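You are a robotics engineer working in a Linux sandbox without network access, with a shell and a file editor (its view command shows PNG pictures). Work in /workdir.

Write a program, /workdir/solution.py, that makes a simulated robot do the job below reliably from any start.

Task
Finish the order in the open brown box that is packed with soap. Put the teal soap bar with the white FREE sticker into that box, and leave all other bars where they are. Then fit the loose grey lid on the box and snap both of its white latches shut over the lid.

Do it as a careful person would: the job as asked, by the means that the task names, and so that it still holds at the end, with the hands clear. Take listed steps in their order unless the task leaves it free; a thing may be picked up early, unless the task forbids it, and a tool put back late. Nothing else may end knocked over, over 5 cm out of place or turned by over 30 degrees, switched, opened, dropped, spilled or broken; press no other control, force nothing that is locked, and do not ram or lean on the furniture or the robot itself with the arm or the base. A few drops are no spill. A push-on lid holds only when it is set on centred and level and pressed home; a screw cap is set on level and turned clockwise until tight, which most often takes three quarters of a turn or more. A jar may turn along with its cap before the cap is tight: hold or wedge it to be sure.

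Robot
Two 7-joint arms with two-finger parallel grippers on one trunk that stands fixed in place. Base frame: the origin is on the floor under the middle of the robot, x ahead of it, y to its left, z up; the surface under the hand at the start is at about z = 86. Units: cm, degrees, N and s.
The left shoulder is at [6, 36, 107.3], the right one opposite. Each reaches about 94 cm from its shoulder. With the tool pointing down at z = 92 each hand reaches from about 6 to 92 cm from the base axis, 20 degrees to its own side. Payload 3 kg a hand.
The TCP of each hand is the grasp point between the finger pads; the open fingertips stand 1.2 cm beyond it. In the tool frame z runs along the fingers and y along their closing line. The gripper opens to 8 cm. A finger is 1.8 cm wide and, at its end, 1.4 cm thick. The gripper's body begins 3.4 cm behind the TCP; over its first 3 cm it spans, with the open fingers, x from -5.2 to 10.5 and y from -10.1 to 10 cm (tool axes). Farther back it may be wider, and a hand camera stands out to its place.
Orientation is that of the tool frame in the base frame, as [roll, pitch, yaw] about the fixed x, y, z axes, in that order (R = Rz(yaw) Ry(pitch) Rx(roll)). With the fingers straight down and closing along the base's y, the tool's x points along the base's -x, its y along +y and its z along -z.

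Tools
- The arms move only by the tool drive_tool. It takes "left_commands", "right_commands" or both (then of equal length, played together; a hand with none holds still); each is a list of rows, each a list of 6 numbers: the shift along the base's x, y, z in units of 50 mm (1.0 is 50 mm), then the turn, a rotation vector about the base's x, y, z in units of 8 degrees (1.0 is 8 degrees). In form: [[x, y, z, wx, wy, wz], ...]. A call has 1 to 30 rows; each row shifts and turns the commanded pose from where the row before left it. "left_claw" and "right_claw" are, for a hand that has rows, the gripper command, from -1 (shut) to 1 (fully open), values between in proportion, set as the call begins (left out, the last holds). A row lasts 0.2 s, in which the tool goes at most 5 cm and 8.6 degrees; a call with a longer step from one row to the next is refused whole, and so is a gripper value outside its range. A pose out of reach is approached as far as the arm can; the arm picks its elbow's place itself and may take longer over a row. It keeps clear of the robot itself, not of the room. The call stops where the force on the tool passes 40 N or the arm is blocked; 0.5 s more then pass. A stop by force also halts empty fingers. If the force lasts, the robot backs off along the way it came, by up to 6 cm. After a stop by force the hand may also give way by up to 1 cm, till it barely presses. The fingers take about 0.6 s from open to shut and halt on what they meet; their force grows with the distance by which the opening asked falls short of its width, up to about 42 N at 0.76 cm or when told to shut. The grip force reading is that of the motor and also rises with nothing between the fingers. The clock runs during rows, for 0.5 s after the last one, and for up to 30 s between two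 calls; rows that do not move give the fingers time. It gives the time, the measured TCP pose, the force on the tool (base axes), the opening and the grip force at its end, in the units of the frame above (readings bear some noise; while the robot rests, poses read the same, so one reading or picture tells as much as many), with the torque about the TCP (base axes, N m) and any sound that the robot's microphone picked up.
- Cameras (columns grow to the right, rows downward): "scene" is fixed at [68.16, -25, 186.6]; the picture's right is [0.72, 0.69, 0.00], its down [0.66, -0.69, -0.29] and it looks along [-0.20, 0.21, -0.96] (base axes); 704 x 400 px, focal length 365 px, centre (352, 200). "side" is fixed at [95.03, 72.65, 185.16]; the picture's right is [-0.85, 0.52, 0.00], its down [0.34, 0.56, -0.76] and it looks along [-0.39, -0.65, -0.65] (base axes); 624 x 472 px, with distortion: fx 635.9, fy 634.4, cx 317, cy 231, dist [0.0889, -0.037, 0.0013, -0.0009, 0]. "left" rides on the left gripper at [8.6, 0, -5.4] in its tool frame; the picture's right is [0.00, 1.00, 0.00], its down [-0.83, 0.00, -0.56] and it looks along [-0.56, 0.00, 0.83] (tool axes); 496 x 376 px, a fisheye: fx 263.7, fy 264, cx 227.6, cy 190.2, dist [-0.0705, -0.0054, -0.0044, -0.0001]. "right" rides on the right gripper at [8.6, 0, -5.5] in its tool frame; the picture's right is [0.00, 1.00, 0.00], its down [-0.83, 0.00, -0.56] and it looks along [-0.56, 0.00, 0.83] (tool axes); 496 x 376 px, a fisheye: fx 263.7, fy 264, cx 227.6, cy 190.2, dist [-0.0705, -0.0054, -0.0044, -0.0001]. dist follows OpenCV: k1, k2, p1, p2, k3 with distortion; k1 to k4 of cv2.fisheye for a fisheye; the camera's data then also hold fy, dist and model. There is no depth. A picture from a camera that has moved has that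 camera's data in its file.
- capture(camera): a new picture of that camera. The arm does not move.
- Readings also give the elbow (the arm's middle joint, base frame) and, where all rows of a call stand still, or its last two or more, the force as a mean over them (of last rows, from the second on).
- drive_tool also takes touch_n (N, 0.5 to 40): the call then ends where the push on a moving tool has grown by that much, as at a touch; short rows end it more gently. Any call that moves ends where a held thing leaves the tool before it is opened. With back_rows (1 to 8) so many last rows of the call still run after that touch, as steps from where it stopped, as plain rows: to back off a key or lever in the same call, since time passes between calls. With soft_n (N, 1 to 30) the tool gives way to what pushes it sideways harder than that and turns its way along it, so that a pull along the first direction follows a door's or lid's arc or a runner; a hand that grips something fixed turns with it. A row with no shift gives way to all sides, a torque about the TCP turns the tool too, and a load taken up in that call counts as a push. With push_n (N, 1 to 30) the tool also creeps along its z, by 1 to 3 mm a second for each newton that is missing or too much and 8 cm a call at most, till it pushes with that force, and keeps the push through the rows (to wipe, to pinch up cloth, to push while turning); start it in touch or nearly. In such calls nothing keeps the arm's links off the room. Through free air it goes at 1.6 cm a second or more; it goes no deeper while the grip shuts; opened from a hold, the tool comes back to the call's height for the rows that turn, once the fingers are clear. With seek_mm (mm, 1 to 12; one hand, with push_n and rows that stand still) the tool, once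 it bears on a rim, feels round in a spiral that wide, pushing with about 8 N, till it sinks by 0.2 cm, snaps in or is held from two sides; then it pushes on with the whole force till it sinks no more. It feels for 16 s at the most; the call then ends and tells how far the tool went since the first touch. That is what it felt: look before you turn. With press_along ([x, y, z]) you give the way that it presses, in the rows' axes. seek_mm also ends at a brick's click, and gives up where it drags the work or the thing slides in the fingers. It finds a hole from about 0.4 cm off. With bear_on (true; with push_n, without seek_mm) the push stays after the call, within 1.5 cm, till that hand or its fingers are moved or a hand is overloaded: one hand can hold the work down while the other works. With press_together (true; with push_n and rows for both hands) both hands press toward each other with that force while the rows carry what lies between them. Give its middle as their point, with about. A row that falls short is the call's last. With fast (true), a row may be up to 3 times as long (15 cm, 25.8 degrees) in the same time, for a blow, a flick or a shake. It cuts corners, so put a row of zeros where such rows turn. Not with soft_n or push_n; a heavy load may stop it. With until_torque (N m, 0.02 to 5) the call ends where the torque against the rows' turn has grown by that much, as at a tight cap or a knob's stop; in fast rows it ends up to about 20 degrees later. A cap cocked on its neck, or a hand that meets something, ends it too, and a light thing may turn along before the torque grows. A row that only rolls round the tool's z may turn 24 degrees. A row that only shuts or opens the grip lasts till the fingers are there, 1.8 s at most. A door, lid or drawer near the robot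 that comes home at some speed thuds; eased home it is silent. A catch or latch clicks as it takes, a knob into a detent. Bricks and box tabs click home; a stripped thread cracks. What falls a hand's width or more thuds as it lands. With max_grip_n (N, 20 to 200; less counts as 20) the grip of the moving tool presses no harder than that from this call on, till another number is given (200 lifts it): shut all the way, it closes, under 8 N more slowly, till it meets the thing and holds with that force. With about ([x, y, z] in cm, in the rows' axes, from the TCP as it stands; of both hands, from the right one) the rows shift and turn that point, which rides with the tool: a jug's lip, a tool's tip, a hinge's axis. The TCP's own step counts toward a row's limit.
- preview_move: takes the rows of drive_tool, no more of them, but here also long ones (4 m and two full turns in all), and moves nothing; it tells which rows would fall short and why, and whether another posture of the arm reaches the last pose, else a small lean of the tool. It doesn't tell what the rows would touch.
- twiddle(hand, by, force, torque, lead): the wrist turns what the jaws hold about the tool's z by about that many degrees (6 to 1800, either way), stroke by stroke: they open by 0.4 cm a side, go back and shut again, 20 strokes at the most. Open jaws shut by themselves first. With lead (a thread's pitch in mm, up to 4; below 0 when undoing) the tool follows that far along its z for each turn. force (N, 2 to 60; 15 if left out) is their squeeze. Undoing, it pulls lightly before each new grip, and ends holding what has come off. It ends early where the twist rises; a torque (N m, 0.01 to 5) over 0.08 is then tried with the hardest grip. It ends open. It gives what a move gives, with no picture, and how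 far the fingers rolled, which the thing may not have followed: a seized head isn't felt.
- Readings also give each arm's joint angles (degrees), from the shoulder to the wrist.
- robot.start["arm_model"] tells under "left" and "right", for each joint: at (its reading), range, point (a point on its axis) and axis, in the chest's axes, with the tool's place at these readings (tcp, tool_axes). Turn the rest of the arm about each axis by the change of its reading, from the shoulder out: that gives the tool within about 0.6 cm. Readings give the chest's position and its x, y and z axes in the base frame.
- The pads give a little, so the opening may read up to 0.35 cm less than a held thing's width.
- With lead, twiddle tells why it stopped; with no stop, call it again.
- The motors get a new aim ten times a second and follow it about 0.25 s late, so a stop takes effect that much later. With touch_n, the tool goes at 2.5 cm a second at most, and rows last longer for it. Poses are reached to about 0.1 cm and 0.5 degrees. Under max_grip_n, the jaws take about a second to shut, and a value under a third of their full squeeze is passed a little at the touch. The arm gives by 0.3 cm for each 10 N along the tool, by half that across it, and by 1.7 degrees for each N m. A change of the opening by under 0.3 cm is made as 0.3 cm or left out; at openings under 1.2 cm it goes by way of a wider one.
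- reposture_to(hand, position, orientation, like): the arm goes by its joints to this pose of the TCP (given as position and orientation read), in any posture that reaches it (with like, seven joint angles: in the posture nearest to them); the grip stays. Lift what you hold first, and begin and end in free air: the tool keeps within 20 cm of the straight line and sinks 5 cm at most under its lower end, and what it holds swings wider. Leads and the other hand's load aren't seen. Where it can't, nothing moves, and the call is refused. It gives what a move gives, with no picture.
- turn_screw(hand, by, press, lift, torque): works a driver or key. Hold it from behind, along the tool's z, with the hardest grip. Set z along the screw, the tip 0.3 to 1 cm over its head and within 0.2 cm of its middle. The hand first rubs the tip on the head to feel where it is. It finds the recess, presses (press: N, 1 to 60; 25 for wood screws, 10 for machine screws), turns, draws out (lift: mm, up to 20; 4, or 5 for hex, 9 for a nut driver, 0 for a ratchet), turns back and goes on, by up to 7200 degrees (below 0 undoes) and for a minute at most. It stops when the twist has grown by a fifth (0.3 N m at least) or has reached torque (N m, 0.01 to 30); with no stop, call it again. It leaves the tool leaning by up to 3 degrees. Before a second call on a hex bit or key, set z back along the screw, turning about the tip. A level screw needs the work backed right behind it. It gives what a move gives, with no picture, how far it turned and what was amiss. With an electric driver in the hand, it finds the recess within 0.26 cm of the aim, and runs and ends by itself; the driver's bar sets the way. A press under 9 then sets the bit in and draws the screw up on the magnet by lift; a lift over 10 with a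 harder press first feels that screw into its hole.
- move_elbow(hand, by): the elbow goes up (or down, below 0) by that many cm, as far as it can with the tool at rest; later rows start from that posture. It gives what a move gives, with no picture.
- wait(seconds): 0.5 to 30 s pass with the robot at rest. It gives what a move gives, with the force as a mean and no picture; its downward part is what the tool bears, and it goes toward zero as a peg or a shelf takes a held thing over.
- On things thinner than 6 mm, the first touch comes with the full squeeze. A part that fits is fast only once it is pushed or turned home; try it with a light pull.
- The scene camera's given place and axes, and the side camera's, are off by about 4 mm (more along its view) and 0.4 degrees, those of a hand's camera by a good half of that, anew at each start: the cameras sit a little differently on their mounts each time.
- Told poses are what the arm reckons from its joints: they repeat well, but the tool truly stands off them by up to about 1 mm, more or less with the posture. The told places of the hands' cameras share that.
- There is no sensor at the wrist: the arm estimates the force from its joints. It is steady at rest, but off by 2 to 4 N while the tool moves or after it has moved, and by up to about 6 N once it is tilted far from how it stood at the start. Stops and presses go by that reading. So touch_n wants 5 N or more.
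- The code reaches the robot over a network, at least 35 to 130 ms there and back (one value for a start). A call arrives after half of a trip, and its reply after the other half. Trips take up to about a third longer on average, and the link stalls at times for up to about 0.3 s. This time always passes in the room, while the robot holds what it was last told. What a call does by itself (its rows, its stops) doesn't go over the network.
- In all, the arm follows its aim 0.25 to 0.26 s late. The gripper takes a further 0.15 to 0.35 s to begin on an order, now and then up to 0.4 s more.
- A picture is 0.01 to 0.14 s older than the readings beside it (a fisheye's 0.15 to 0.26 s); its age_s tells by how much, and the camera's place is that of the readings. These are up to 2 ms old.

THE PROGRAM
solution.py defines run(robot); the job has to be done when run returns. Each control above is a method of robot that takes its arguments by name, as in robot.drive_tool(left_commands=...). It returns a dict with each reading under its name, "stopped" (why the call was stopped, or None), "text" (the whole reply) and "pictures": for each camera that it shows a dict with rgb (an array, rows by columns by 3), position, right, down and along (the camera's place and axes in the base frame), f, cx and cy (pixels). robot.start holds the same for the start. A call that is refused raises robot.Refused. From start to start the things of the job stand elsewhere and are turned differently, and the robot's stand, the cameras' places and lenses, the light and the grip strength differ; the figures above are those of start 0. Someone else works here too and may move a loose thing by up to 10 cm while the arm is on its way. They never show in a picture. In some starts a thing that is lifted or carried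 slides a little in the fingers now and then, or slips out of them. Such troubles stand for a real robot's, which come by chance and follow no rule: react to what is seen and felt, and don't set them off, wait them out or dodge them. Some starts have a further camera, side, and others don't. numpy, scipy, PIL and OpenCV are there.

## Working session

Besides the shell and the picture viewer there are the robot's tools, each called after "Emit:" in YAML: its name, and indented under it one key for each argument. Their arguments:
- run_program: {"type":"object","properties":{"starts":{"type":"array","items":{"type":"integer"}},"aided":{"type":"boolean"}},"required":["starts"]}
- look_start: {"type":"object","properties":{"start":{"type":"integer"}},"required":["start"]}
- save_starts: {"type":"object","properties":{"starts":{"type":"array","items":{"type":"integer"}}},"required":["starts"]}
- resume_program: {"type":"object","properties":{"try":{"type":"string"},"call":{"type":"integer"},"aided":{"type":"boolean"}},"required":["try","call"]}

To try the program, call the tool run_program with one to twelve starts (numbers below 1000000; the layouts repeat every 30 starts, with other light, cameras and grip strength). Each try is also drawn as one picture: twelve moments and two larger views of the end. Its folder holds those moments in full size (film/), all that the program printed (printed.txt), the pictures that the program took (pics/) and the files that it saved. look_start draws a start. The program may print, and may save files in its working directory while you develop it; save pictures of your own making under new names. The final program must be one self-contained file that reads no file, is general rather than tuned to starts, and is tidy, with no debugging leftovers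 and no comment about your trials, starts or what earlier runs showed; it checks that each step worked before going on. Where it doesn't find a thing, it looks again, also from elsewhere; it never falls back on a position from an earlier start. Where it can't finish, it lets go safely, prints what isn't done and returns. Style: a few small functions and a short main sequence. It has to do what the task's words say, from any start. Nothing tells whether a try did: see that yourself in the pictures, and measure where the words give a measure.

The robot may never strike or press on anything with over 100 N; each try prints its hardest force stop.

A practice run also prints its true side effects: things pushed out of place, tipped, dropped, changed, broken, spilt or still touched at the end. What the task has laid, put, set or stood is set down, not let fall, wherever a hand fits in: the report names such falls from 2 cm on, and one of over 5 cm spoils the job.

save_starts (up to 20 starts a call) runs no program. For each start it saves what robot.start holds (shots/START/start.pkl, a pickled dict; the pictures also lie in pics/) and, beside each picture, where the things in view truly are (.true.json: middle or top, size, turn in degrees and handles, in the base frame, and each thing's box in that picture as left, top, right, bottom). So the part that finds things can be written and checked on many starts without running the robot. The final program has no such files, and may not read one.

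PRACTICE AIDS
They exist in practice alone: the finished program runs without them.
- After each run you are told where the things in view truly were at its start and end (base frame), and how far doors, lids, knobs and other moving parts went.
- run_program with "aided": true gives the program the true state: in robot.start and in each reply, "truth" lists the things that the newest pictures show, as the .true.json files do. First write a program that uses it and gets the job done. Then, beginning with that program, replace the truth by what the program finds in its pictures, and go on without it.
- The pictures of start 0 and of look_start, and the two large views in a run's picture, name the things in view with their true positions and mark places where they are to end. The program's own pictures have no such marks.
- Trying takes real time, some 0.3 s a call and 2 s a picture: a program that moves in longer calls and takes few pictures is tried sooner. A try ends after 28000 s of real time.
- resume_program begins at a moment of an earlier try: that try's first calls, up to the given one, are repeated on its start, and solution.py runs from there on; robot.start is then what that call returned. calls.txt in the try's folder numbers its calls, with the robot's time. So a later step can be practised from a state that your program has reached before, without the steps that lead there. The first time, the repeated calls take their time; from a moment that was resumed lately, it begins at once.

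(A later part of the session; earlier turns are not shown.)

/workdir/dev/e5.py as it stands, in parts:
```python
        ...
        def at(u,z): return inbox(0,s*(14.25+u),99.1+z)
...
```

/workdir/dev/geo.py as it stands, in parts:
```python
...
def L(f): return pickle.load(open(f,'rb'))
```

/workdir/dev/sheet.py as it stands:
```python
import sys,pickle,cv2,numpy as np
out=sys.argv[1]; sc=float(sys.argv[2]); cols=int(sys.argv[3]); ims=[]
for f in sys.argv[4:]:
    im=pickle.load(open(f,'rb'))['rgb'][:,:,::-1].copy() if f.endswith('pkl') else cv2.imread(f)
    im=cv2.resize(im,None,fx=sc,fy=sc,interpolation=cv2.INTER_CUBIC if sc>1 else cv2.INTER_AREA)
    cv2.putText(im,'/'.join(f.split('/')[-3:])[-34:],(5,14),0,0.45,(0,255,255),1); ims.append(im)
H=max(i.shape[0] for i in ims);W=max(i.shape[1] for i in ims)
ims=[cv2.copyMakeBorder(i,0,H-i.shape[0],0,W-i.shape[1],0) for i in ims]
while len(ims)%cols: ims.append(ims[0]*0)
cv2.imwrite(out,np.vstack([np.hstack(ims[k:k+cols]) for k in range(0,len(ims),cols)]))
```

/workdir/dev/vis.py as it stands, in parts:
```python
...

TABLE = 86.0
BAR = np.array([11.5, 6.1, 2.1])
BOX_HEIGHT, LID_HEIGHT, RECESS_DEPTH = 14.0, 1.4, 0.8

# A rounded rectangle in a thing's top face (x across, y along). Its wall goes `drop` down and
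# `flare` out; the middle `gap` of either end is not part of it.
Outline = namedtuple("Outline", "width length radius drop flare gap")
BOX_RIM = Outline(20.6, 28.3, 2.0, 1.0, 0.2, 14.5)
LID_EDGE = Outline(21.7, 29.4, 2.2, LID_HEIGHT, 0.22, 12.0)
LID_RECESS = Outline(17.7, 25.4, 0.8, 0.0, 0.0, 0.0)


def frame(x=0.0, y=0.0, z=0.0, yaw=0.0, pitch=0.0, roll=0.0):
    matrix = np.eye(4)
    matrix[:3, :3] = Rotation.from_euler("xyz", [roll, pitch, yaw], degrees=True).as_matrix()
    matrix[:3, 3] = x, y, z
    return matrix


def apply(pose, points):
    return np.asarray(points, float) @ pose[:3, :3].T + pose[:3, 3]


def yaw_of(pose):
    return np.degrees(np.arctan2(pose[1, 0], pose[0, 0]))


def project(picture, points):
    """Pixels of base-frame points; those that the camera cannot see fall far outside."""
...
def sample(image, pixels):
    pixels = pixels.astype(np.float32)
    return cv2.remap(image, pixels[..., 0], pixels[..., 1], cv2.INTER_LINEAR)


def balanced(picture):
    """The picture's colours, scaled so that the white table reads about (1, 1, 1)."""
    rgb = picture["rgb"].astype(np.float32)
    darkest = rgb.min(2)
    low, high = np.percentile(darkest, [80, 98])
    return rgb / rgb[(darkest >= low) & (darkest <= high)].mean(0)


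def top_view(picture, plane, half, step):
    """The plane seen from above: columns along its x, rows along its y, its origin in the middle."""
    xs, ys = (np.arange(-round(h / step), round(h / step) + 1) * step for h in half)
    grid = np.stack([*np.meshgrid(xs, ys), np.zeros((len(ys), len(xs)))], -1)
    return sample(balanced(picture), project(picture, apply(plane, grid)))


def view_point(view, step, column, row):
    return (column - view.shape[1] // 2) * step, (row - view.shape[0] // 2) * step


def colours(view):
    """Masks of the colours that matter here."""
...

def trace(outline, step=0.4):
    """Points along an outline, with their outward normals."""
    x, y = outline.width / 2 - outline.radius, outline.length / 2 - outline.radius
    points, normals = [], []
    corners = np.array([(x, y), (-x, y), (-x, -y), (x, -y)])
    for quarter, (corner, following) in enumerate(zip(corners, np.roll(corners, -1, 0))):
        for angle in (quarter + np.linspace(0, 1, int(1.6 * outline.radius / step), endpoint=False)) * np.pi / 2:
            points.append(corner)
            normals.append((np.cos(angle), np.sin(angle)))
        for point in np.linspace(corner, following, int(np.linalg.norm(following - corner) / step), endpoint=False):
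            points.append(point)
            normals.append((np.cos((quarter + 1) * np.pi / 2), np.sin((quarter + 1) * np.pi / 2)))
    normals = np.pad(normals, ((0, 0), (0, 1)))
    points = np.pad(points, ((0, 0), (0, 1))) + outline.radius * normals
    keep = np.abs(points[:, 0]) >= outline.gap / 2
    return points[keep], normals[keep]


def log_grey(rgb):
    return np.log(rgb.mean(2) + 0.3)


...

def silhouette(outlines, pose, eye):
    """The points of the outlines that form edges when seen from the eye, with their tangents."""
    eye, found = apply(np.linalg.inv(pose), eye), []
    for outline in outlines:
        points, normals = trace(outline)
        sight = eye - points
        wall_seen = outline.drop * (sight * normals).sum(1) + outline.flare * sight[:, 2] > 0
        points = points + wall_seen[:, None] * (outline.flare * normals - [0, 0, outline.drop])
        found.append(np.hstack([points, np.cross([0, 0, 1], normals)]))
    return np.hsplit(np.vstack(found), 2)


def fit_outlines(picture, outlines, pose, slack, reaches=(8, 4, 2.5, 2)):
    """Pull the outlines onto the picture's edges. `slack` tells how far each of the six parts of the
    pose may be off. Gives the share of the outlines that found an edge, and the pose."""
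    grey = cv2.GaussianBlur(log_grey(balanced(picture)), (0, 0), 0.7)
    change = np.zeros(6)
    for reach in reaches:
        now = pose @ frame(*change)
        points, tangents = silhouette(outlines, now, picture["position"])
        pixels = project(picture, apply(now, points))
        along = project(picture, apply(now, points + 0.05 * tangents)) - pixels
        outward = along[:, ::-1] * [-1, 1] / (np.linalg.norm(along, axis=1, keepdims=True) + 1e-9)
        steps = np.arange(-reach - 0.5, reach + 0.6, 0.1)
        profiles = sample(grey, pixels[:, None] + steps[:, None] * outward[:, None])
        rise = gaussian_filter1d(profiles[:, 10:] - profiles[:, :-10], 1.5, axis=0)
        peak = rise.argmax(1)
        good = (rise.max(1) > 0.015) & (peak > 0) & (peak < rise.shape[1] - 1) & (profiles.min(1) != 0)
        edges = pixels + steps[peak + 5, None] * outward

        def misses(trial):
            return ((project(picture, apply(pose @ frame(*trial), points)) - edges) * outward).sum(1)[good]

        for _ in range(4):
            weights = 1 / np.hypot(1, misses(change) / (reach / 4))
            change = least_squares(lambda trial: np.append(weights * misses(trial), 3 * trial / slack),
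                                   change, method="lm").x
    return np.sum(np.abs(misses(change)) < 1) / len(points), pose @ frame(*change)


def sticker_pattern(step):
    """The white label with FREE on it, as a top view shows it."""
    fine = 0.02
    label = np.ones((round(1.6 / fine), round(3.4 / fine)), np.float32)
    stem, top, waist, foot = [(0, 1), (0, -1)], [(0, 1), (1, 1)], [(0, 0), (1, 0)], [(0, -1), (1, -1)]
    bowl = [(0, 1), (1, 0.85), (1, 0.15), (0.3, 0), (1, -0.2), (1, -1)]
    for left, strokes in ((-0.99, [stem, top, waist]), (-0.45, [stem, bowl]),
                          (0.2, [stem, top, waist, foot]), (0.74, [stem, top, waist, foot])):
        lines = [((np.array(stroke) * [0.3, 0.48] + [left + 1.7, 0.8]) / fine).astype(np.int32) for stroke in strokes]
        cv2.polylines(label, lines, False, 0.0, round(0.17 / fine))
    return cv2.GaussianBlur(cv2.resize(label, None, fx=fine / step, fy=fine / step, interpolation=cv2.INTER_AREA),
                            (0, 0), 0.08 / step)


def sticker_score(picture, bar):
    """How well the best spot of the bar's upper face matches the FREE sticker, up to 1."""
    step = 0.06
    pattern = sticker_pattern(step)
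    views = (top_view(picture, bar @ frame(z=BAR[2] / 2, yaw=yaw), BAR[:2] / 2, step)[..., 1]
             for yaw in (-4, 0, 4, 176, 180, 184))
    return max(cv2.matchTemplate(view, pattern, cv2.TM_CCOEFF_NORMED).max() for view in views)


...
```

View /workdir/view/a.jpg

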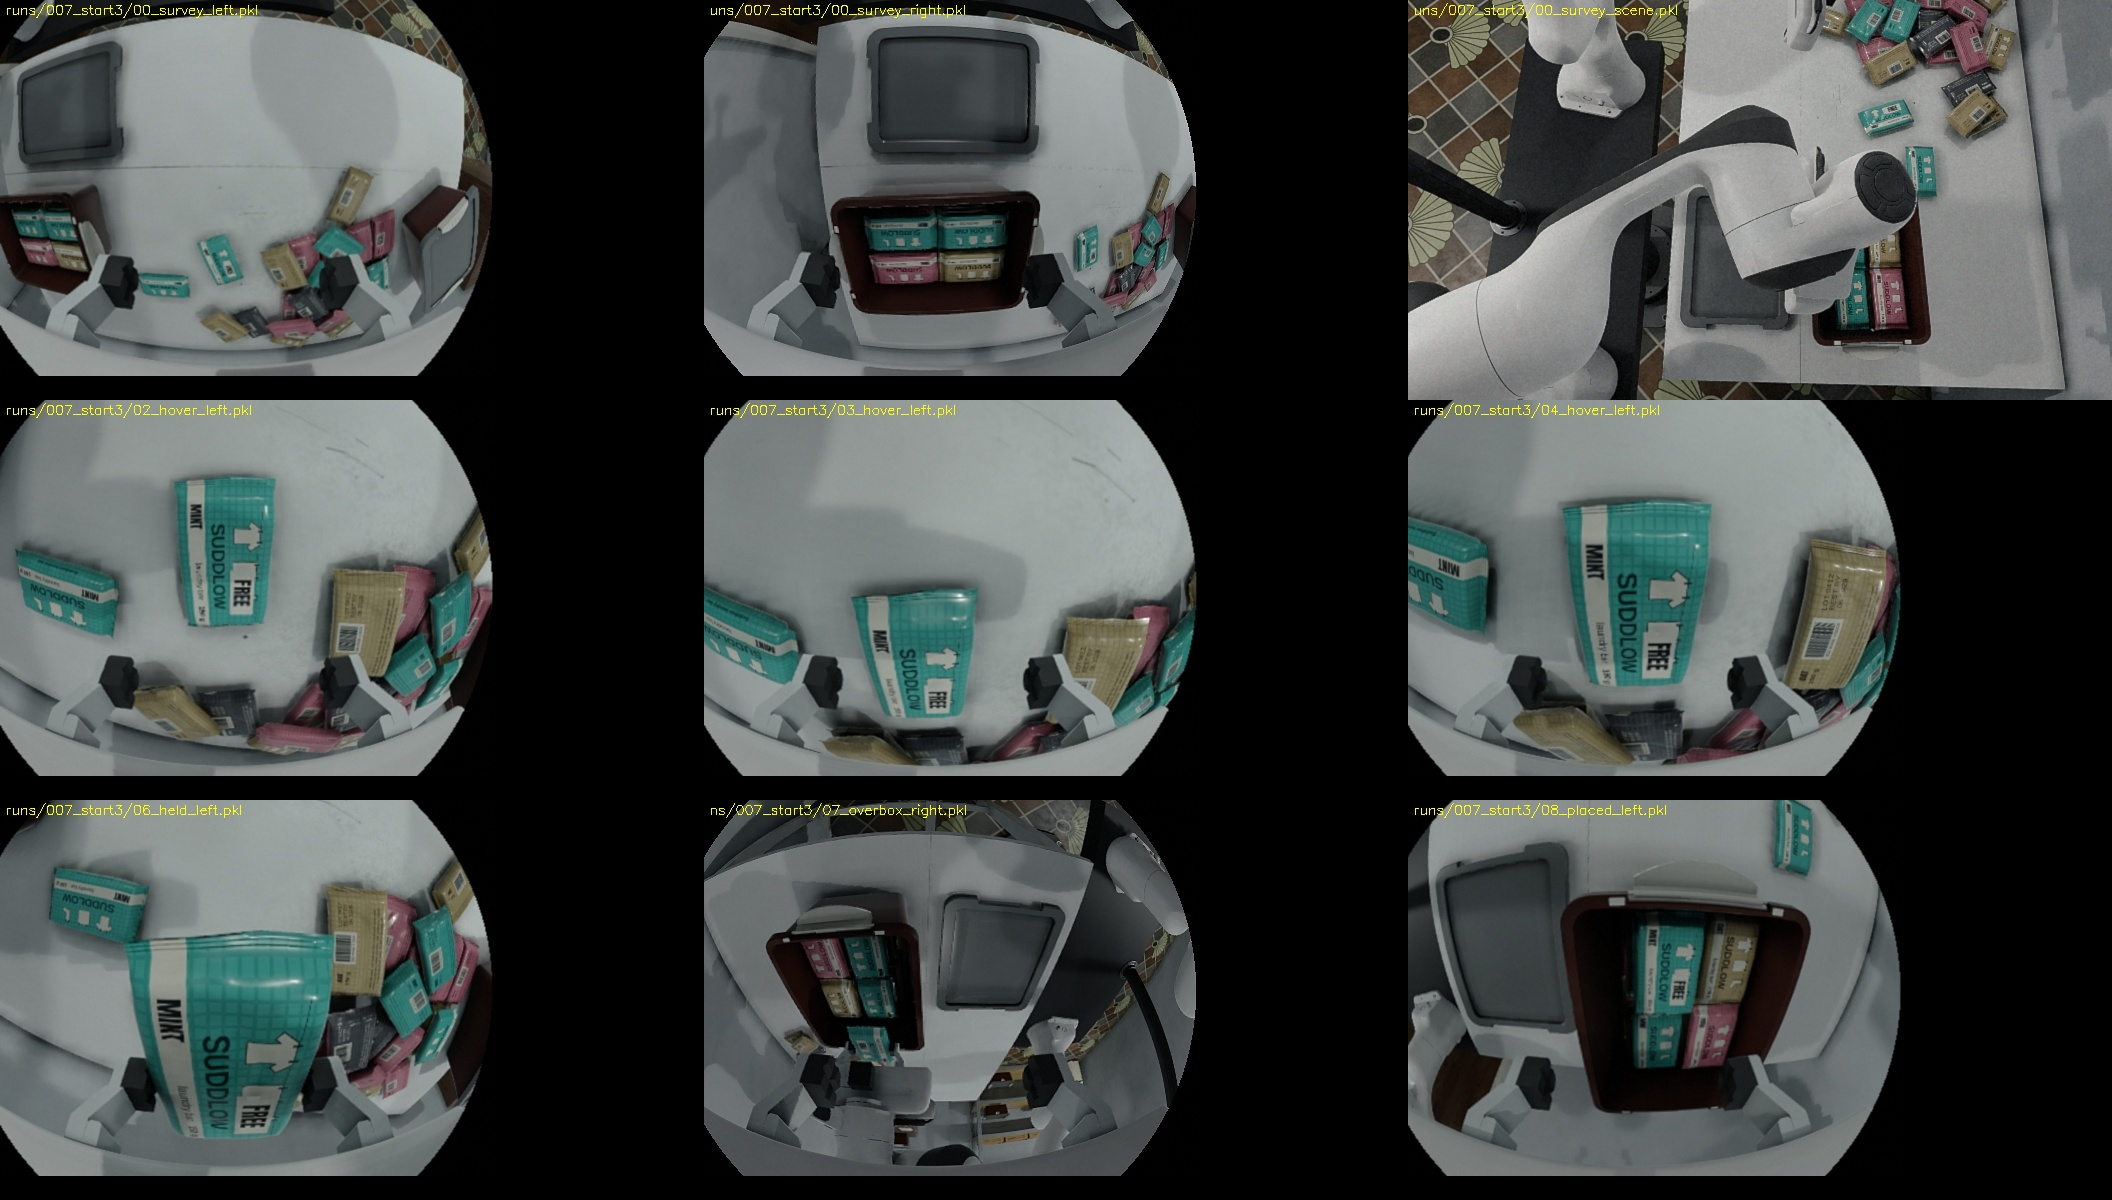

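```bash
cd /workdir && python - <<'E'
import pickle,json
p=pickle.load(open('runs/007_start3/02_hover_left.pkl','rb'))
print({k:(v if k not in('rgb','truth') else '') for k,v in p.items()})
for t in p['truth'][:6]: print(t)
s=pickle.load(open('shots/3/start.pkl','rb'))
print(s.keys())
print(s['text'])
print(s['arm_model'])
E
ls shots/3/pics; cat runs/007_start3/calls.txt | head -20
```

```text
{'position': array([ 63.67,  19.89, 102.52]), 'right': array([-0.3276,  0.9448,  0.0016]), 'down': array([0.7796, 0.2694, 0.5653]), 'along': array([ 0.5337,  0.1865, -0.8248]), 'f': 263.7, 'cx': 227.6, 'cy': 190.2, 'fy': 264.0, 'dist': array([-0.0705, -0.0054, -0.0044, -0.0001]), 'model': 'fisheye', 'age_s': 0.177, 'rgb': '', 'truth': ''}
{'name': 'stickered soap bar', 'centre': [71.7, 22.5, 87.0], 'size': [11.5, 6.1, 2.1], 'yaw': 19.0, 'tilt': 0, 'foot_top_z': [86.0, 88.1]}
{'name': 'storage box', 'centre': [63.7, -13.2, 93.0], 'size': [28.7, 21.1, 14.0], 'yaw': -88.0, 'tilt': 0, 'foot_top_z': [86.0, 100.0]}
{'name': 'left box-one latch', 'centre': [63.1, 1.6, 98.2], 'handles': [[63.0, 3.1, 98.0]], 'moves': 'turns', 'axis': [-1.0, -0.04, 0.0], 'pivot': [63.1, 1.0, 99.1], 'now': 170.0, 'shut_open': [0.0, 170.0]}
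{'name': 'right box-one latch', 'centre': [64.2, -28.1, 98.2], 'handles': [[64.3, -29.6, 98.0]], 'moves': 'turns', 'axis': [1.0, 0.04, 0.0], 'pivot': [64.2, -27.5, 99.1], 'now': 170.0, 'shut_open': [0.0, 170.0]}
{'name': 'soap bar', 'centre': [73.1, 35.5, 88.4], 'size': [11.5, 6.1, 2.1], 'yaw': -150.0, 'tilt': 158, 'foot_top_z': [85.8, 91.1]}
{'name': 'soap bar', 'centre': [78.8, 9.7, 87.0], 'size': [11.5, 6.1, 2.1], 'yaw': -89.0, 'tilt': 0, 'foot_top_z': [86.0, 88.1]}
dict_keys(['stopped', 'text', 'clock', 'left_position', 'left_orientation', 'left_wrist_force', 'left_torque', 'left_opening', 'left_grip_force', 'left_joint angles', 'left_elbow', 'right_position', 'right_orientation', 'right_wrist_force', 'right_torque', 'right_opening', 'right_grip_force', 'right_joint angles', 'right_elbow', 'chest position', 'chest axes', 'pictures', 'arm_model'])
clock: 0.0
left_position: [53.52, 16.56, 129.47]
left_orientation: [-180.0, 0.0, 180.0]
left_wrist_force: [0.0, 0.0, 0.0]
left_torque: [0.0, 0.0, 0.0]
left_opening: 8.01
left_grip_force: 0.0
left_joint angles: [16.4, -6.3, 5.4, 92.8, 0.6, 93.5, 21.7]
left_elbow: [10.29, 33.9, 139.6]
right_position: [53.42, -39.64, 126.81]
right_orientation: [-180.0, 0.0, 180.0]
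right_wrist_force: [0.0, 0.0, 0.0]
right_torque: [0.0, 0.0, 0.0]
right_opening: 8.01
right_grip_force: 0.1
right_joint angles: [-3.0, -14.2, -1.2, 105.3, -0.3, 89.0, -4.1]
right_elbow: [6.19, -36.18, 140.0]
chest position: [-0.01, 0.0, 107.31]
chest axes: [[1.0, 0.0, 0.0], [0.0, 1.0, 0.0], [0.0, 0.0, 1.0]]
{'left': {'at': [16.36, -6.35, 5.41, 92.84, 0.58, 93.48, 21.73], 'range': [[-164.0, 164.0], [-99.0, 99.0], [-164.0, 164.0], [6.0, 174.0], [-164.0, 164.0], [-33.0, 179.0], [-209.0, 119.0]], 'point': [[6.0, 36.0, 0.0], [6.0, 36.0, 0.0], [2.65, 36.98, 31.41], [10.26, 33.94, 32.31], [45.36, 19.83, 42.88], [45.36, 19.83, 42.88], [53.53, 16.57, 32.18]], 'axis': [[0.0, 0.0, -1.0], [0.2818, 0.9595, 0.0], [0.1061, -0.0311, -0.9939], [0.3703, 0.9288, 0.0104], [-0.9269, 0.3703, -0.0606], [0.3709, 0.9287, 0.0004], [-0.0001, -0.0004, 1.0]], 'slides': [False, False, False, False, False, False, False], 'tcp': [53.53, 16.57, 22.18], 'tool_axes': [[-1.0, 0.0008, -0.0001], [0.0008, 1.0, 0.0004], [0.0001, 0.0004, -1.0]]}, 'right': {'at': [-3.0, -14.25, -1.18, 105.26, -0.3, 89.0, -4.15], 'range': [[-164.0, 164.0], [-99.0, 99.0], [-164.0, 164.0], [6.0, 174.0], [-164.0, 164.0], [-33.0, 179.0], [-209.0, 119.0]], 'point': [[6.0, -36.0, 0.0], [6.0, -36.0, 0.0], [-1.77, -35.59, 30.63], [6.21, -36.18, 32.66], [44.64, -39.01, 40.22], [44.64, -39.01, 40.22], [53.42, -39.64, 29.52]], 'axis': [[0.0, 0.0, 1.0], [0.0524, 0.9986, 0.0], [-0.2458, 0.0129, 0.9692], [0.0723, 0.9974, 0.0051], [0.9972, -0.0722, -0.0178], [0.0722, 0.9974, -0.0001], [-0.0003, -0.0001, -1.0]], 'slides': [False, False, False, False, False, False, False], 'tcp': [53.42, -39.64, 19.52], 'tool_axes': [[-1.0, -0.0001, 0.0003], [-0.0001, 1.0, -0.0001], [-0.0003, -0.0001, -1.0]]}}
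000_left.json
000_left.png
000_left.true.json
000_right.json
000_right.png
000_right.true.json
000_scene.json
000_scene.png
000_scene.true.json
000_side.json
000_side.png
000_side.true.json
1 2.7 s drive_tool
2 2.8 s capture
3 2.8 s capture
4 2.9 s capture
5 4.2 s drive_tool
6 4.2 s capture
7 7.3 s drive_tool
8 7.4 s capture
9 7.4 s capture
10 8.5 s drive_tool
11 8.6 s capture
12 8.6 s capture
13 10.3 s drive_tool
14 10.4 s capture
15 10.4 s capture
16 12.6 s drive_tool
17 14.4 s drive_tool
18 18.3 s drive_tool
19 18.3 s capture
20 20.3 s drive_tool
```

```bash
cd /workdir && python dev/sheet.py view/a.jpg 1 4 runs/007_start{1,3,4}/{*lidlook_left,*lidlook_right,*lidhover_right,*lidover_left}.pkl
```

```text
(no output)
```

View /workdir/view/a.jpg

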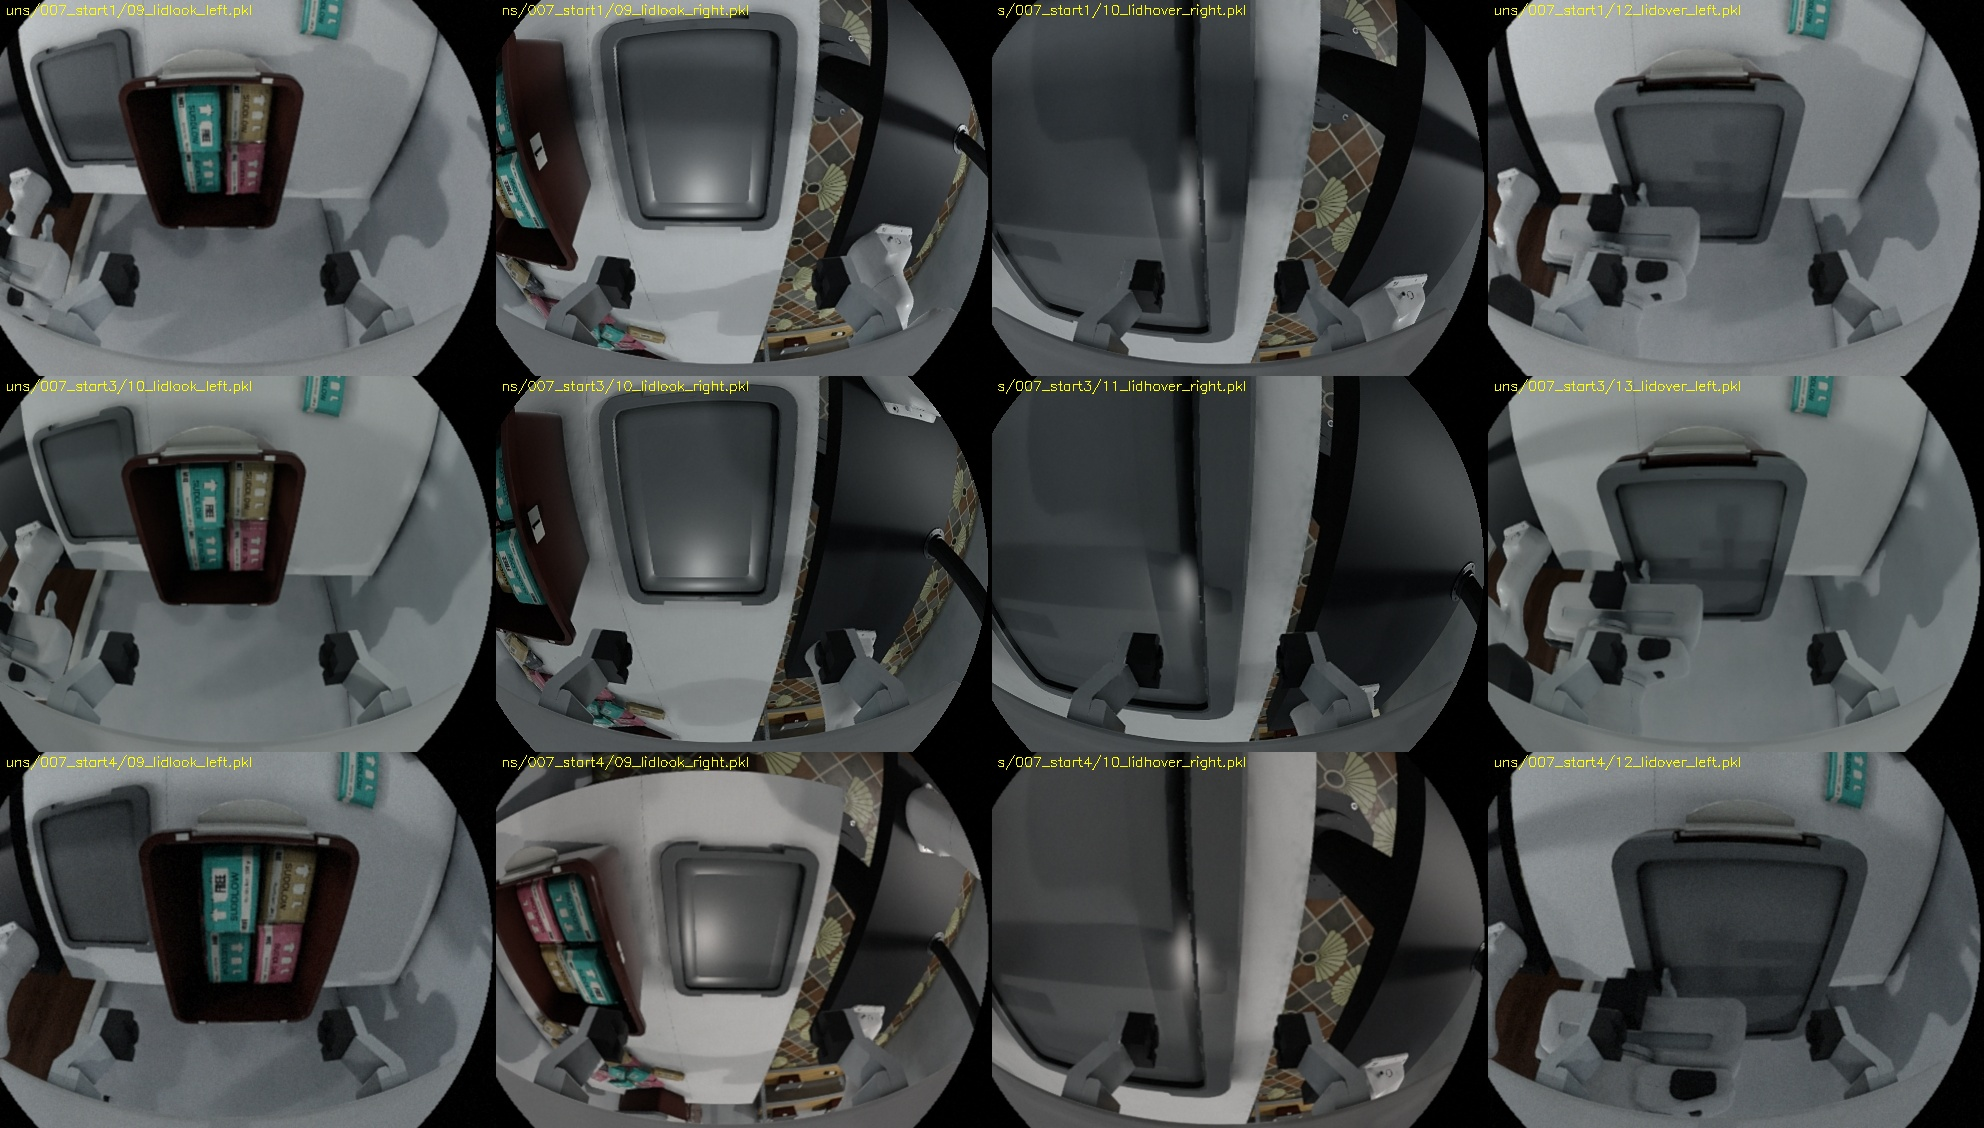

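```bash
cd /workdir && python - <<'E'
import re
s=open('dev/vis.py').read()
head=s[:s.index('TABLE = 86.0')]
consts='''TABLE = 86.0

# A rounded rectangle in a thing's top face (x across, y along). Its wall goes `drop` down and
# `flare` out; the middle `gap` of either end is not part of it.
Outline = namedtuple("Outline", "width length radius drop flare gap")
Kind = namedtuple("Kind", "name colour height outlines")
BOX = Kind("box", "brown", 14.0, [Outline(20.6, 28.3, 2.0, 1.0, 0.2, 14.5)])
LID = Kind("lid", "grey", 1.4, [Outline(21.7, 29.4, 2.2, 1.4, 0.22, 12.0), Outline(17.7, 25.4, 0.8, 0.0, 0.0, 0.0)])
BAR = Kind("bar", "teal", 1.5, [Outline(6.0, 11.3, 0.3, 0.8, 0.0, 0.0)])


'''
mid=s[s.index('def frame('):s.index('def log_grey')]
new='''def shade(rgb, kind):
    """An image in which a thing of that kind is darker than what is round it."""
    if kind.colour == "teal":
        return (rgb[..., 0] - rgb[..., 1]) / (rgb[..., 0] + rgb[..., 1] + 0.2)
    return np.log(rgb.mean(2) + 0.3)


def search(picture, kind, plane, half, least, count=1):
    """The best places in the plane for a level thing of that kind, as rough poses."""
    step = 0.4
    view = top_view(picture, plane, half, step)
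    slope = np.array(np.gradient(cv2.GaussianBlur(shade(view, kind), (0, 0), 1.0))[::-1])
    slope /= np.linalg.norm(slope, axis=0) + 0.02
    inside = colours(view)[kind.colour].astype(np.float32)
    points, normals = np.hstack([trace(outline) for outline in kind.outlines])
    middle, yaws, scores = int(np.linalg.norm(points, axis=1).max() / step) + 2, range(-90, 90, 3), []
    for yaw in yaws:
        spots, outward = apply(frame(yaw=yaw), points), apply(frame(yaw=yaw), normals)
        score = 0
        for image, inset, weight in ((slope[0], 0, outward[:, 0]), (slope[1], 0, outward[:, 1]), (inside, 0.6, 1)):
            kernel = np.zeros((2 * middle + 1,) * 2, np.float32)
            cells = np.round((spots - inset * outward) / step).astype(int) + middle
            np.add.at(kernel, (cells[:, 1], cells[:, 0]), weight / len(points) / 2)
            score = score + cv2.filter2D(image, -1, kernel, borderType=cv2.BORDER_CONSTANT)
        scores.append(score)
    best, turn, poses = np.max(scores, 0), np.argmax(scores, 0), []
    while len(poses) < count and best.max() > least:
        column, row = cv2.minMaxLoc(best)[3]
        poses.append((best.max(), plane @ frame(*view_point(view, step, column, row), yaw=yaws[turn[row, column]])))
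        cv2.circle(best, (column, row), int(0.8 * kind.outlines[0].width / step), 0, -1)
    return poses


'''
tail=s[s.index('def silhouette'):s.index('def sticker_score')]
tail=tail.replace('def fit_outlines(picture, outlines, pose','def fit(picture, kind, pose').replace('log_grey(balanced(picture))','shade(balanced(picture), kind)').replace('silhouette(outlines, now','silhouette(kind.outlines, now')
tail+='''def sticker_score(picture, bar):
    """How well the best spot of the bar's upper face matches the FREE sticker, up to 1."""
    step = 0.06
    pattern = sticker_pattern(step)
    views = (top_view(picture, bar @ frame(z=0.6, yaw=yaw), (5.7, 3.0), step)[..., 1]
             for yaw in (86, 90, 94, 266, 270, 274))
    return max(cv2.matchTemplate(view, pattern, cv2.TM_CCOEFF_NORMED).max() for view in views)
'''
open('dev/vis.py','w').write(head+consts+mid+new+tail)
E
cat > dev/tbar.py <<'E'
import sys,glob,pickle,json; sys.path.insert(0,'dev')
from vis import *
from geo import L
SL=np.array([3,3,.01,10,.01,.01])
tiles=[]
for f in sys.argv[1:]:
    p=L(f); T=[t for t in p['truth'] if t['name']=='stickered soap bar']
    out=[]
    for sc,pose in search(p,BAR,frame(60,15,TABLE+BAR.height),(45,50),0.45,6):
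        sh,q=fit(p,BAR,pose,SL); st=sticker_score(p,q)
        e=''
        if T and np.linalg.norm(q[:2,3]-T[0]['centre'][:2])<3:
            e='*(%.2f %.2f %.1f)'%(*(q[:2,3]-T[0]['centre'][:2]),(yaw_of(q)+90-T[0]['yaw']+90)%180-90)
        out.append('%.2f/%.2f/%.2f%s'%(sc,sh,st,e))
        v=top_view(p,q@frame(z=.6,yaw=90),(6.5,3.6),.06); v=np.clip(v*220,0,255).astype(np.uint8)[...,::-1].copy()
        cv2.putText(v,'%.2f/%.2f/%.2f%s'%(sc,sh,st,e[:1]),(2,12),0,.4,(0,0,255)); tiles.append(v)
    print(f[-28:],'T' if T else '-',' '.join(out))
while len(tiles)%8: tiles.append(tiles[0]*0)
cv2.imwrite('view/a.jpg',np.vstack([np.hstack(tiles[k:k+8]) for k in range(0,len(tiles),8)]))
E
time python dev/tbar.py runs/007_start*/{00_survey_left,00_survey_scene,*_hover_left}.pkl
```

```text
07_start1/00_survey_left.pkl T 0.76/0.73/0.83*(-0.41 -0.36 0.2) 0.69/0.82/0.66 0.62/0.61/0.69
7_start13/00_survey_left.pkl T 0.83/0.76/0.72 0.78/0.83/0.66 0.68/0.87/0.87*(-0.44 -0.27 0.1) 0.68/0.56/0.72 0.66/0.50/0.69 0.64/0.66/0.73
07_start3/00_survey_left.pkl T 0.75/0.77/0.67 0.71/0.51/0.64 0.65/0.55/0.62 0.63/0.56/0.71 0.62/0.79/0.80*(-0.09 -0.12 0.0) 0.59/0.35/0.63
07_start4/00_survey_left.pkl T 0.72/0.74/0.66 0.72/0.51/0.45 0.66/0.79/0.84*(0.16 0.10 -0.5) 0.64/0.52/0.59 0.57/0.49/0.71 0.52/0.46/0.62
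7_start1/00_survey_scene.pkl T 0.85/0.83/0.65 0.82/1.00/0.57 0.79/0.56/0.69 0.76/0.48/0.59 0.73/0.52/0.66 0.72/0.49/0.64
_start13/00_survey_scene.pkl T 0.85/0.87/0.65 0.71/0.51/0.74 0.71/0.56/0.63 0.70/1.00/0.64 0.65/0.63/0.62 0.60/0.51/0.62
7_start3/00_survey_scene.pkl T 0.86/0.72/0.70 0.76/0.39/0.70 0.71/0.90/0.87*(-0.19 1.05 0.3) 0.66/0.82/0.61 0.58/0.39/0.62 0.47/0.26/0.55
7_start4/00_survey_scene.pkl T 0.84/0.83/0.69 0.83/1.00/0.59 0.81/0.71/0.68 0.74/0.44/0.62 0.72/0.52/0.64 0.71/0.49/0.58
007_start1/02_hover_left.pkl T 0.79/0.45/0.91*(-0.29 0.08 2.3) 0.66/0.49/0.53 0.65/0.60/0.45 0.47/0.51/0.64 0.45/0.35/0.39
007_start1/03_hover_left.pkl - 0.79/0.32/0.91
07_start13/02_hover_left.pkl T 0.80/0.46/0.91*(-0.37 0.67 1.0)
07_start13/03_hover_left.pkl T 0.86/0.45/0.92*(-0.25 0.75 -1.5)
007_start3/02_hover_left.pkl T 0.81/0.48/0.92*(-0.49 -0.26 0.5) 0.77/0.72/0.59 0.77/0.43/0.56 0.67/0.44/0.58 0.61/0.30/0.57 0.60/0.39/0.51
007_start3/03_hover_left.pkl T 0.70/0.40/0.90*(-1.43 -0.23 -3.7) 0.66/0.33/0.55 0.63/0.34/0.64 0.58/0.41/0.63 0.56/0.23/0.52 0.54/0.26/0.58
007_start3/04_hover_left.pkl T 0.75/0.35/0.90*(-0.54 -0.28 0.1) 0.66/0.39/0.63 0.63/0.17/0.66 0.52/0.32/0.49 0.46/0.46/0.51
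007_start4/02_hover_left.pkl - 0.80/0.45/0.93 0.73/0.52/0.58 0.65/0.67/0.56 0.60/0.46/0.40 0.54/0.33/0.68
007_start4/03_hover_left.pkl - 0.79/0.37/0.91
real	0m34.888s
user	0m34.340s
sys	0m0.592s
```

View /workdir/view/a.jpg

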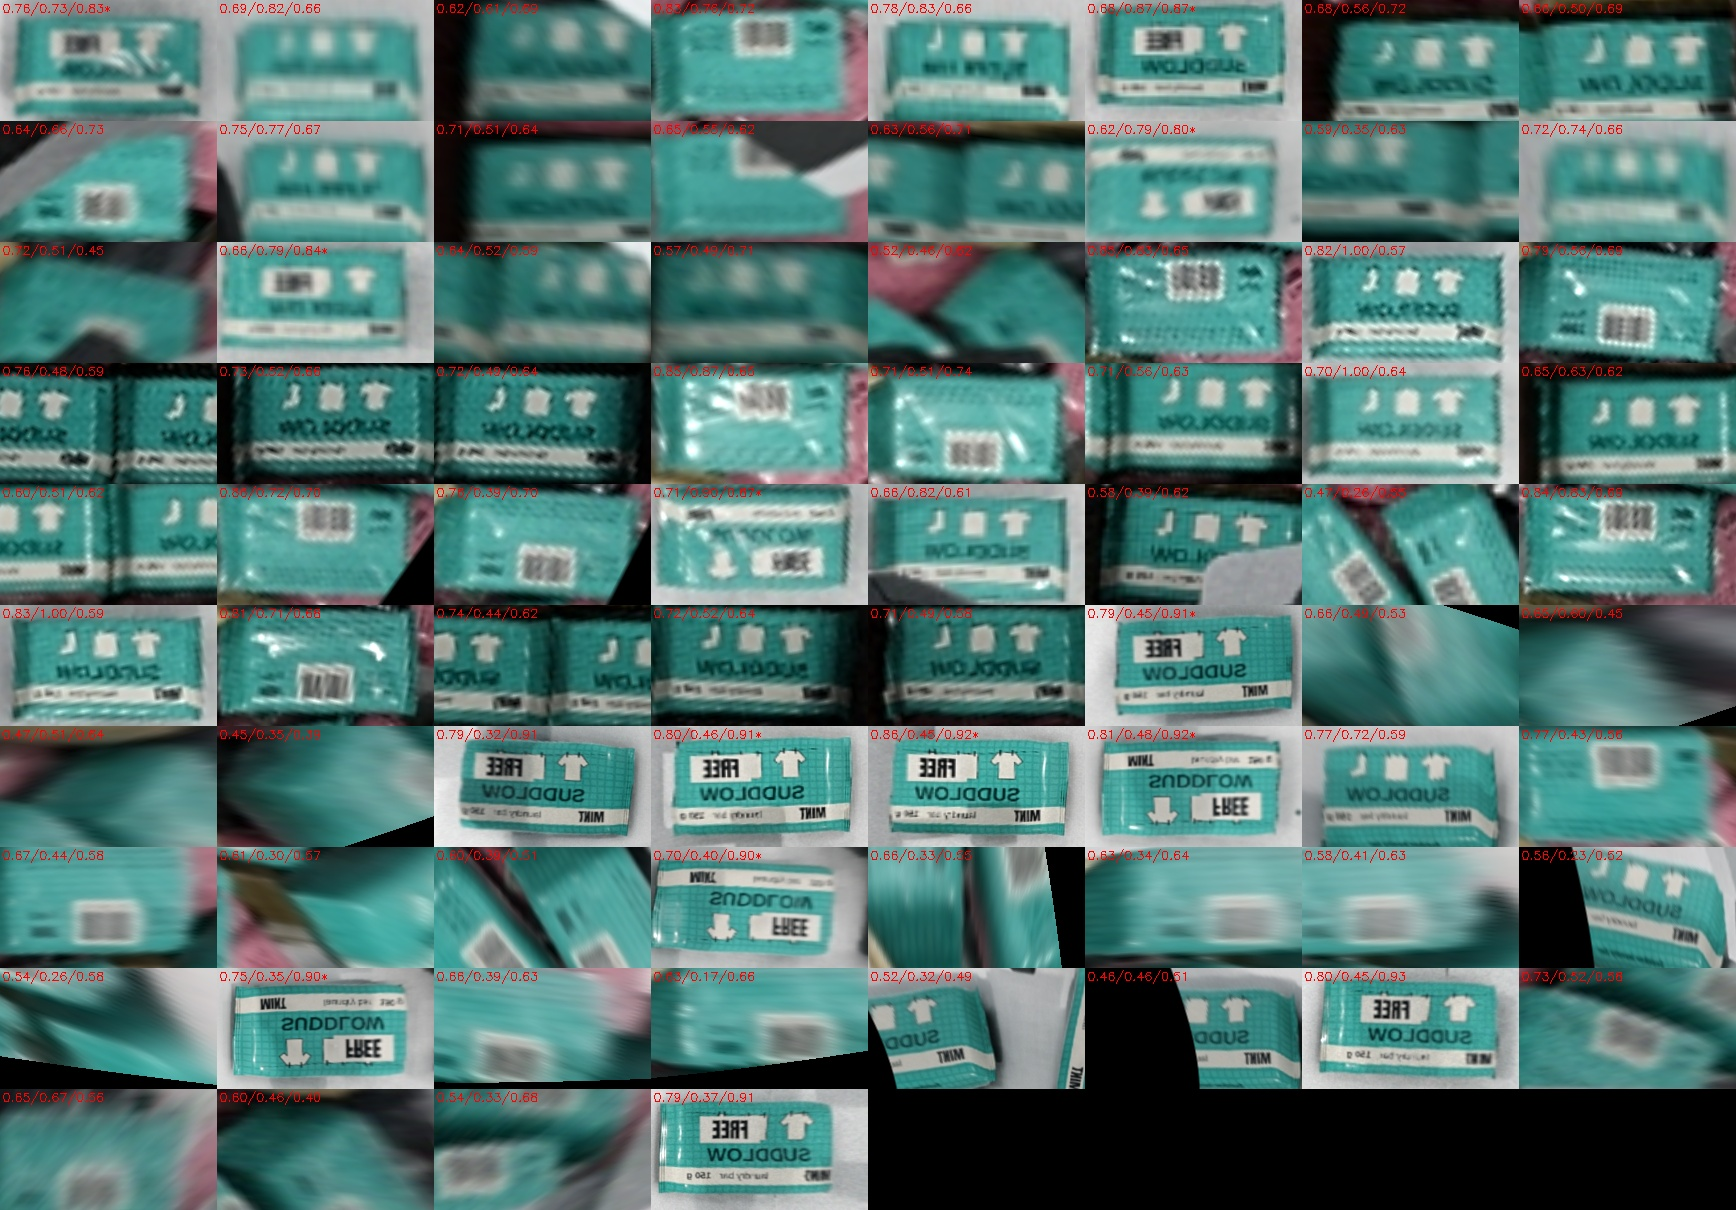

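```bash
cd /workdir && python - <<'E'
s=open('dev/vis.py').read()
a=s.index('# A rounded rectangle'); b=s.index('def frame(')
s=s[:a]+'''# A rounded rectangle in a thing's top face (x across, y along). Its wall goes `drop` down and
# `flare` out in x and y; the middle `gap` of either end is not part of it.
Outline = namedtuple("Outline", "width length radius drop flare gap")
Kind = namedtuple("Kind", "name colour height outlines")
BOX = Kind("box", "brown", 14.0, [Outline(20.6, 28.3, 2.0, 1.0, (0.2, 0.2), 14.5)])
LID = Kind("lid", "grey", 1.4, [Outline(21.7, 29.4, 2.2, 1.4, (0.22, 0.22), 12.0),
                                Outline(17.7, 25.4, 0.8, 0.0, (0.0, 0.0), 0.0)])
BAR = Kind("bar", "teal", 2.1, [Outline(5.5, 9.6, 0.3, 1.05, (0.3, 0.95), 0.0)])


'''+s[b:]
a=s.index('def trace('); b=s.index('def shade(')
s=s[:a]+'''def trace(kind, step=0.4):
    """Points along the outlines of a thing, their outward normals and the ways down their walls."""
    rows = []
    for outline in kind.outlines:
        corners = np.array([(1, 1, 0), (-1, 1, 0), (-1, -1, 0), (1, -1, 0)]) * [
            outline.width / 2 - outline.radius, outline.length / 2 - outline.radius, 0]
        for quarter, (corner, following) in enumerate(zip(corners, np.roll(corners, -1, 0))):
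            bend = np.linspace(0, 1, int(1.6 * outline.radius / step), endpoint=False)
            side = np.linspace(corner, following, int(np.linalg.norm(following - corner) / step), endpoint=False)
            for centre, turn in [(corner, part) for part in bend] + [(point, 1) for point in side]:
                normal = frame(yaw=90 * (quarter + turn))[:3, 0]
                point = centre + outline.radius * normal
                if abs(point[0]) >= outline.gap / 2:
                    rows.append([point, normal, [*(normal[:2] * outline.flare), -outline.drop]])
    return np.swapaxes(rows, 0, 1)


'''+s[b:]
s=s.replace('''    points, normals = np.hstack([trace(outline) for outline in kind.outlines])
''','''    points, normals, walls = trace(kind)
    points = points + walls / 2
''')
a=s.index('def silhouette('); b=s.index('def sticker_pattern(')
s=s[:a]+'''def silhouette(kind, pose, eye):
    """The points of a thing that form its edges as seen from the eye, with their tangents."""
    points, normals, walls = trace(kind)
    tangents = np.cross([0, 0, 1], normals)
    wall_seen = np.sum(np.cross(walls, tangents) * (apply(np.linalg.inv(pose), eye) - points), 1) > 0
    return points + wall_seen[:, None] * walls, tangents


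def fit(picture, kind, pose, slack, reaches=(1.2, 0.6, 0.3, 0.2)):
    """Pull a thing's outlines onto the picture's edges. `slack` tells how far each of the six parts
    of the pose may be off. Gives the share of the outlines that found an edge, and the pose."""
    image = cv2.GaussianBlur(shade(balanced(picture), kind), (0, 0), 0.7)
    pixels_per_cm = picture["f"] / np.linalg.norm(picture["position"] - pose[:3, 3])
    change = np.zeros(6)
    for reach in np.maximum(np.multiply(reaches, pixels_per_cm), 2):
        now = pose @ frame(*change)
        points, tangents = silhouette(kind, now, picture["position"])
        pixels = project(picture, apply(now, points))
        along = project(picture, apply(now, points + 0.05 * tangents)) - pixels
        outward = along[:, ::-1] * [-1, 1] / (np.linalg.norm(along, axis=1, keepdims=True) + 1e-9)
        steps = np.arange(-reach - 0.5, reach + 0.6, 0.1)
        profiles = sample(image, pixels[:, None] + steps[:, None] * outward[:, None])
        rise = gaussian_filter1d(profiles[:, 10:] - profiles[:, :-10], 1.5, axis=0)
        peak = rise.argmax(1)
        good = (rise.max(1) > 0.015) & (peak > 0) & (peak < rise.shape[1] - 1) & (profiles.min(1) != 0)
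        edges = pixels + steps[peak + 5, None] * outward

        def misses(trial):
            return ((project(picture, apply(pose @ frame(*trial), points)) - edges) * outward).sum(1)[good]

        for _ in range(4):
            weights = 1 / np.hypot(1, misses(change) / (reach / 4))
            change = least_squares(lambda trial: np.append(weights * misses(trial), 3 * trial / slack),
                                   change, method="lm").x
    return np.sum(np.abs(misses(change)) < reach / 2) / len(points), pose @ frame(*change)


'''+s[b:]
s=s.replace('bar @ frame(z=0.6, yaw=yaw)','bar @ frame(yaw=yaw)')
open('dev/vis.py','w').write(s)
E
cat > dev/ov.py <<'E'
import sys; sys.path.insert(0,'dev')
import numpy as np, cv2
def overlay(V,p,items,sc=2,crop=True):
    im=cv2.resize(np.clip(V.balanced(p)*220,0,255).astype(np.uint8)[...,::-1].copy(),None,fx=sc,fy=sc,interpolation=cv2.INTER_CUBIC)
    for kind,pose,col in items:
        pts,_=V.silhouette(kind,pose,p['position']); U=(V.project(p,V.apply(pose,pts))+.5)*sc-.5
        for u in U: cv2.circle(im,tuple(np.round(u).astype(int)),1,col,-1)
    if crop:
        U=U[U[:,0]>0]; a=np.maximum(U.min(0)-30,0).astype(int); b=(U.max(0)+30).astype(int); im=im[a[1]:b[1],a[0]:b[0]]
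    return im
def sheet(ims,cols,out='view/a.jpg'):
    H=max(i.shape[0] for i in ims);W=max(i.shape[1] for i in ims)
    ims=[cv2.copyMakeBorder(i,0,H-i.shape[0],0,W-i.shape[1],0) for i in ims]
    while len(ims)%cols: ims.append(ims[0]*0)
    cv2.imwrite(out,np.vstack([np.hstack(ims[k:k+cols]) for k in range(0,len(ims),cols)]))
E
cat > dev/tbar2.py <<'E'
import sys,glob,pickle,json; sys.path.insert(0,'dev')
import vis as V
from vis import *
from geo import L
from ov import *
SL=np.array([3,3,.01,10,.01,.01])
ims=[]
for f in sys.argv[1:]:
    p=L(f); st=f.split('/')[1]; 
    T=[t for g in (f,f.replace('left','side')) for t in L(g)['truth'] if t['name']=='stickered soap bar'] or [t for t in L(f'runs/{st}/00_survey_left.pkl')['truth'] if t['name']=='stickered soap bar']
    c=T[0]['centre']
    sc,pose=search(p,BAR,frame(c[0],c[1],TABLE+BAR.height),(10,10),0.3,1)[0]
    sh,q=fit(p,BAR,pose,SL); tr=frame(c[0],c[1],88.1,T[0]['yaw']-90)
    d=np.linalg.inv(tr)@q; d0=np.linalg.inv(tr)@pose
    print(f[-28:],'%.2f %.2f %.2f'%(sc,sh,sticker_score(p,q)),d0[:2,3].round(2),d[:2,3].round(2),'%.1f'%((yaw_of(d)+90)%180-90))
    ims.append(overlay(V,p,[(BAR,tr,(0,255,255)),(BAR,q,(0,0,255))]))
sheet(ims,5)
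E
python dev/tbar2.py runs/007_start*/*_hover_left.pkl
```

```text
007_start1/02_hover_left.pkl 0.85 0.65 0.92 [ 0.22 -0.87] [ 0.13 -0.27] 0.9
007_start1/03_hover_left.pkl 0.78 0.61 0.90 [ 0.18 -1.43] [ 0.11 -0.96] 0.8
07_start13/02_hover_left.pkl 0.84 0.86 0.91 [ 0.39 -0.81] [ 0.35 -0.22] -0.3
07_start13/03_hover_left.pkl 0.82 0.81 0.93 [ 0.39 -0.81] [ 0.28 -0.25] -0.6
007_start3/02_hover_left.pkl 0.84 0.78 0.92 [ 0.12 -0.89] [-0.02 -0.05] -0.5
007_start3/03_hover_left.pkl 0.67 0.46 0.90 [-0.34 -2.01] [-0.31 -1.36] 1.9
007_start3/04_hover_left.pkl 0.84 0.71 0.90 [ 0.09 -0.89] [-0.07 -0.13] 0.0
007_start4/02_hover_left.pkl 0.85 0.68 0.94 [0.01 0.4 ] [-0.08 -0.27] 0.4
007_start4/03_hover_left.pkl 0.75 0.74 0.92 [0.41 0.39] [ 0.09 -0.1 ] -0.1
```

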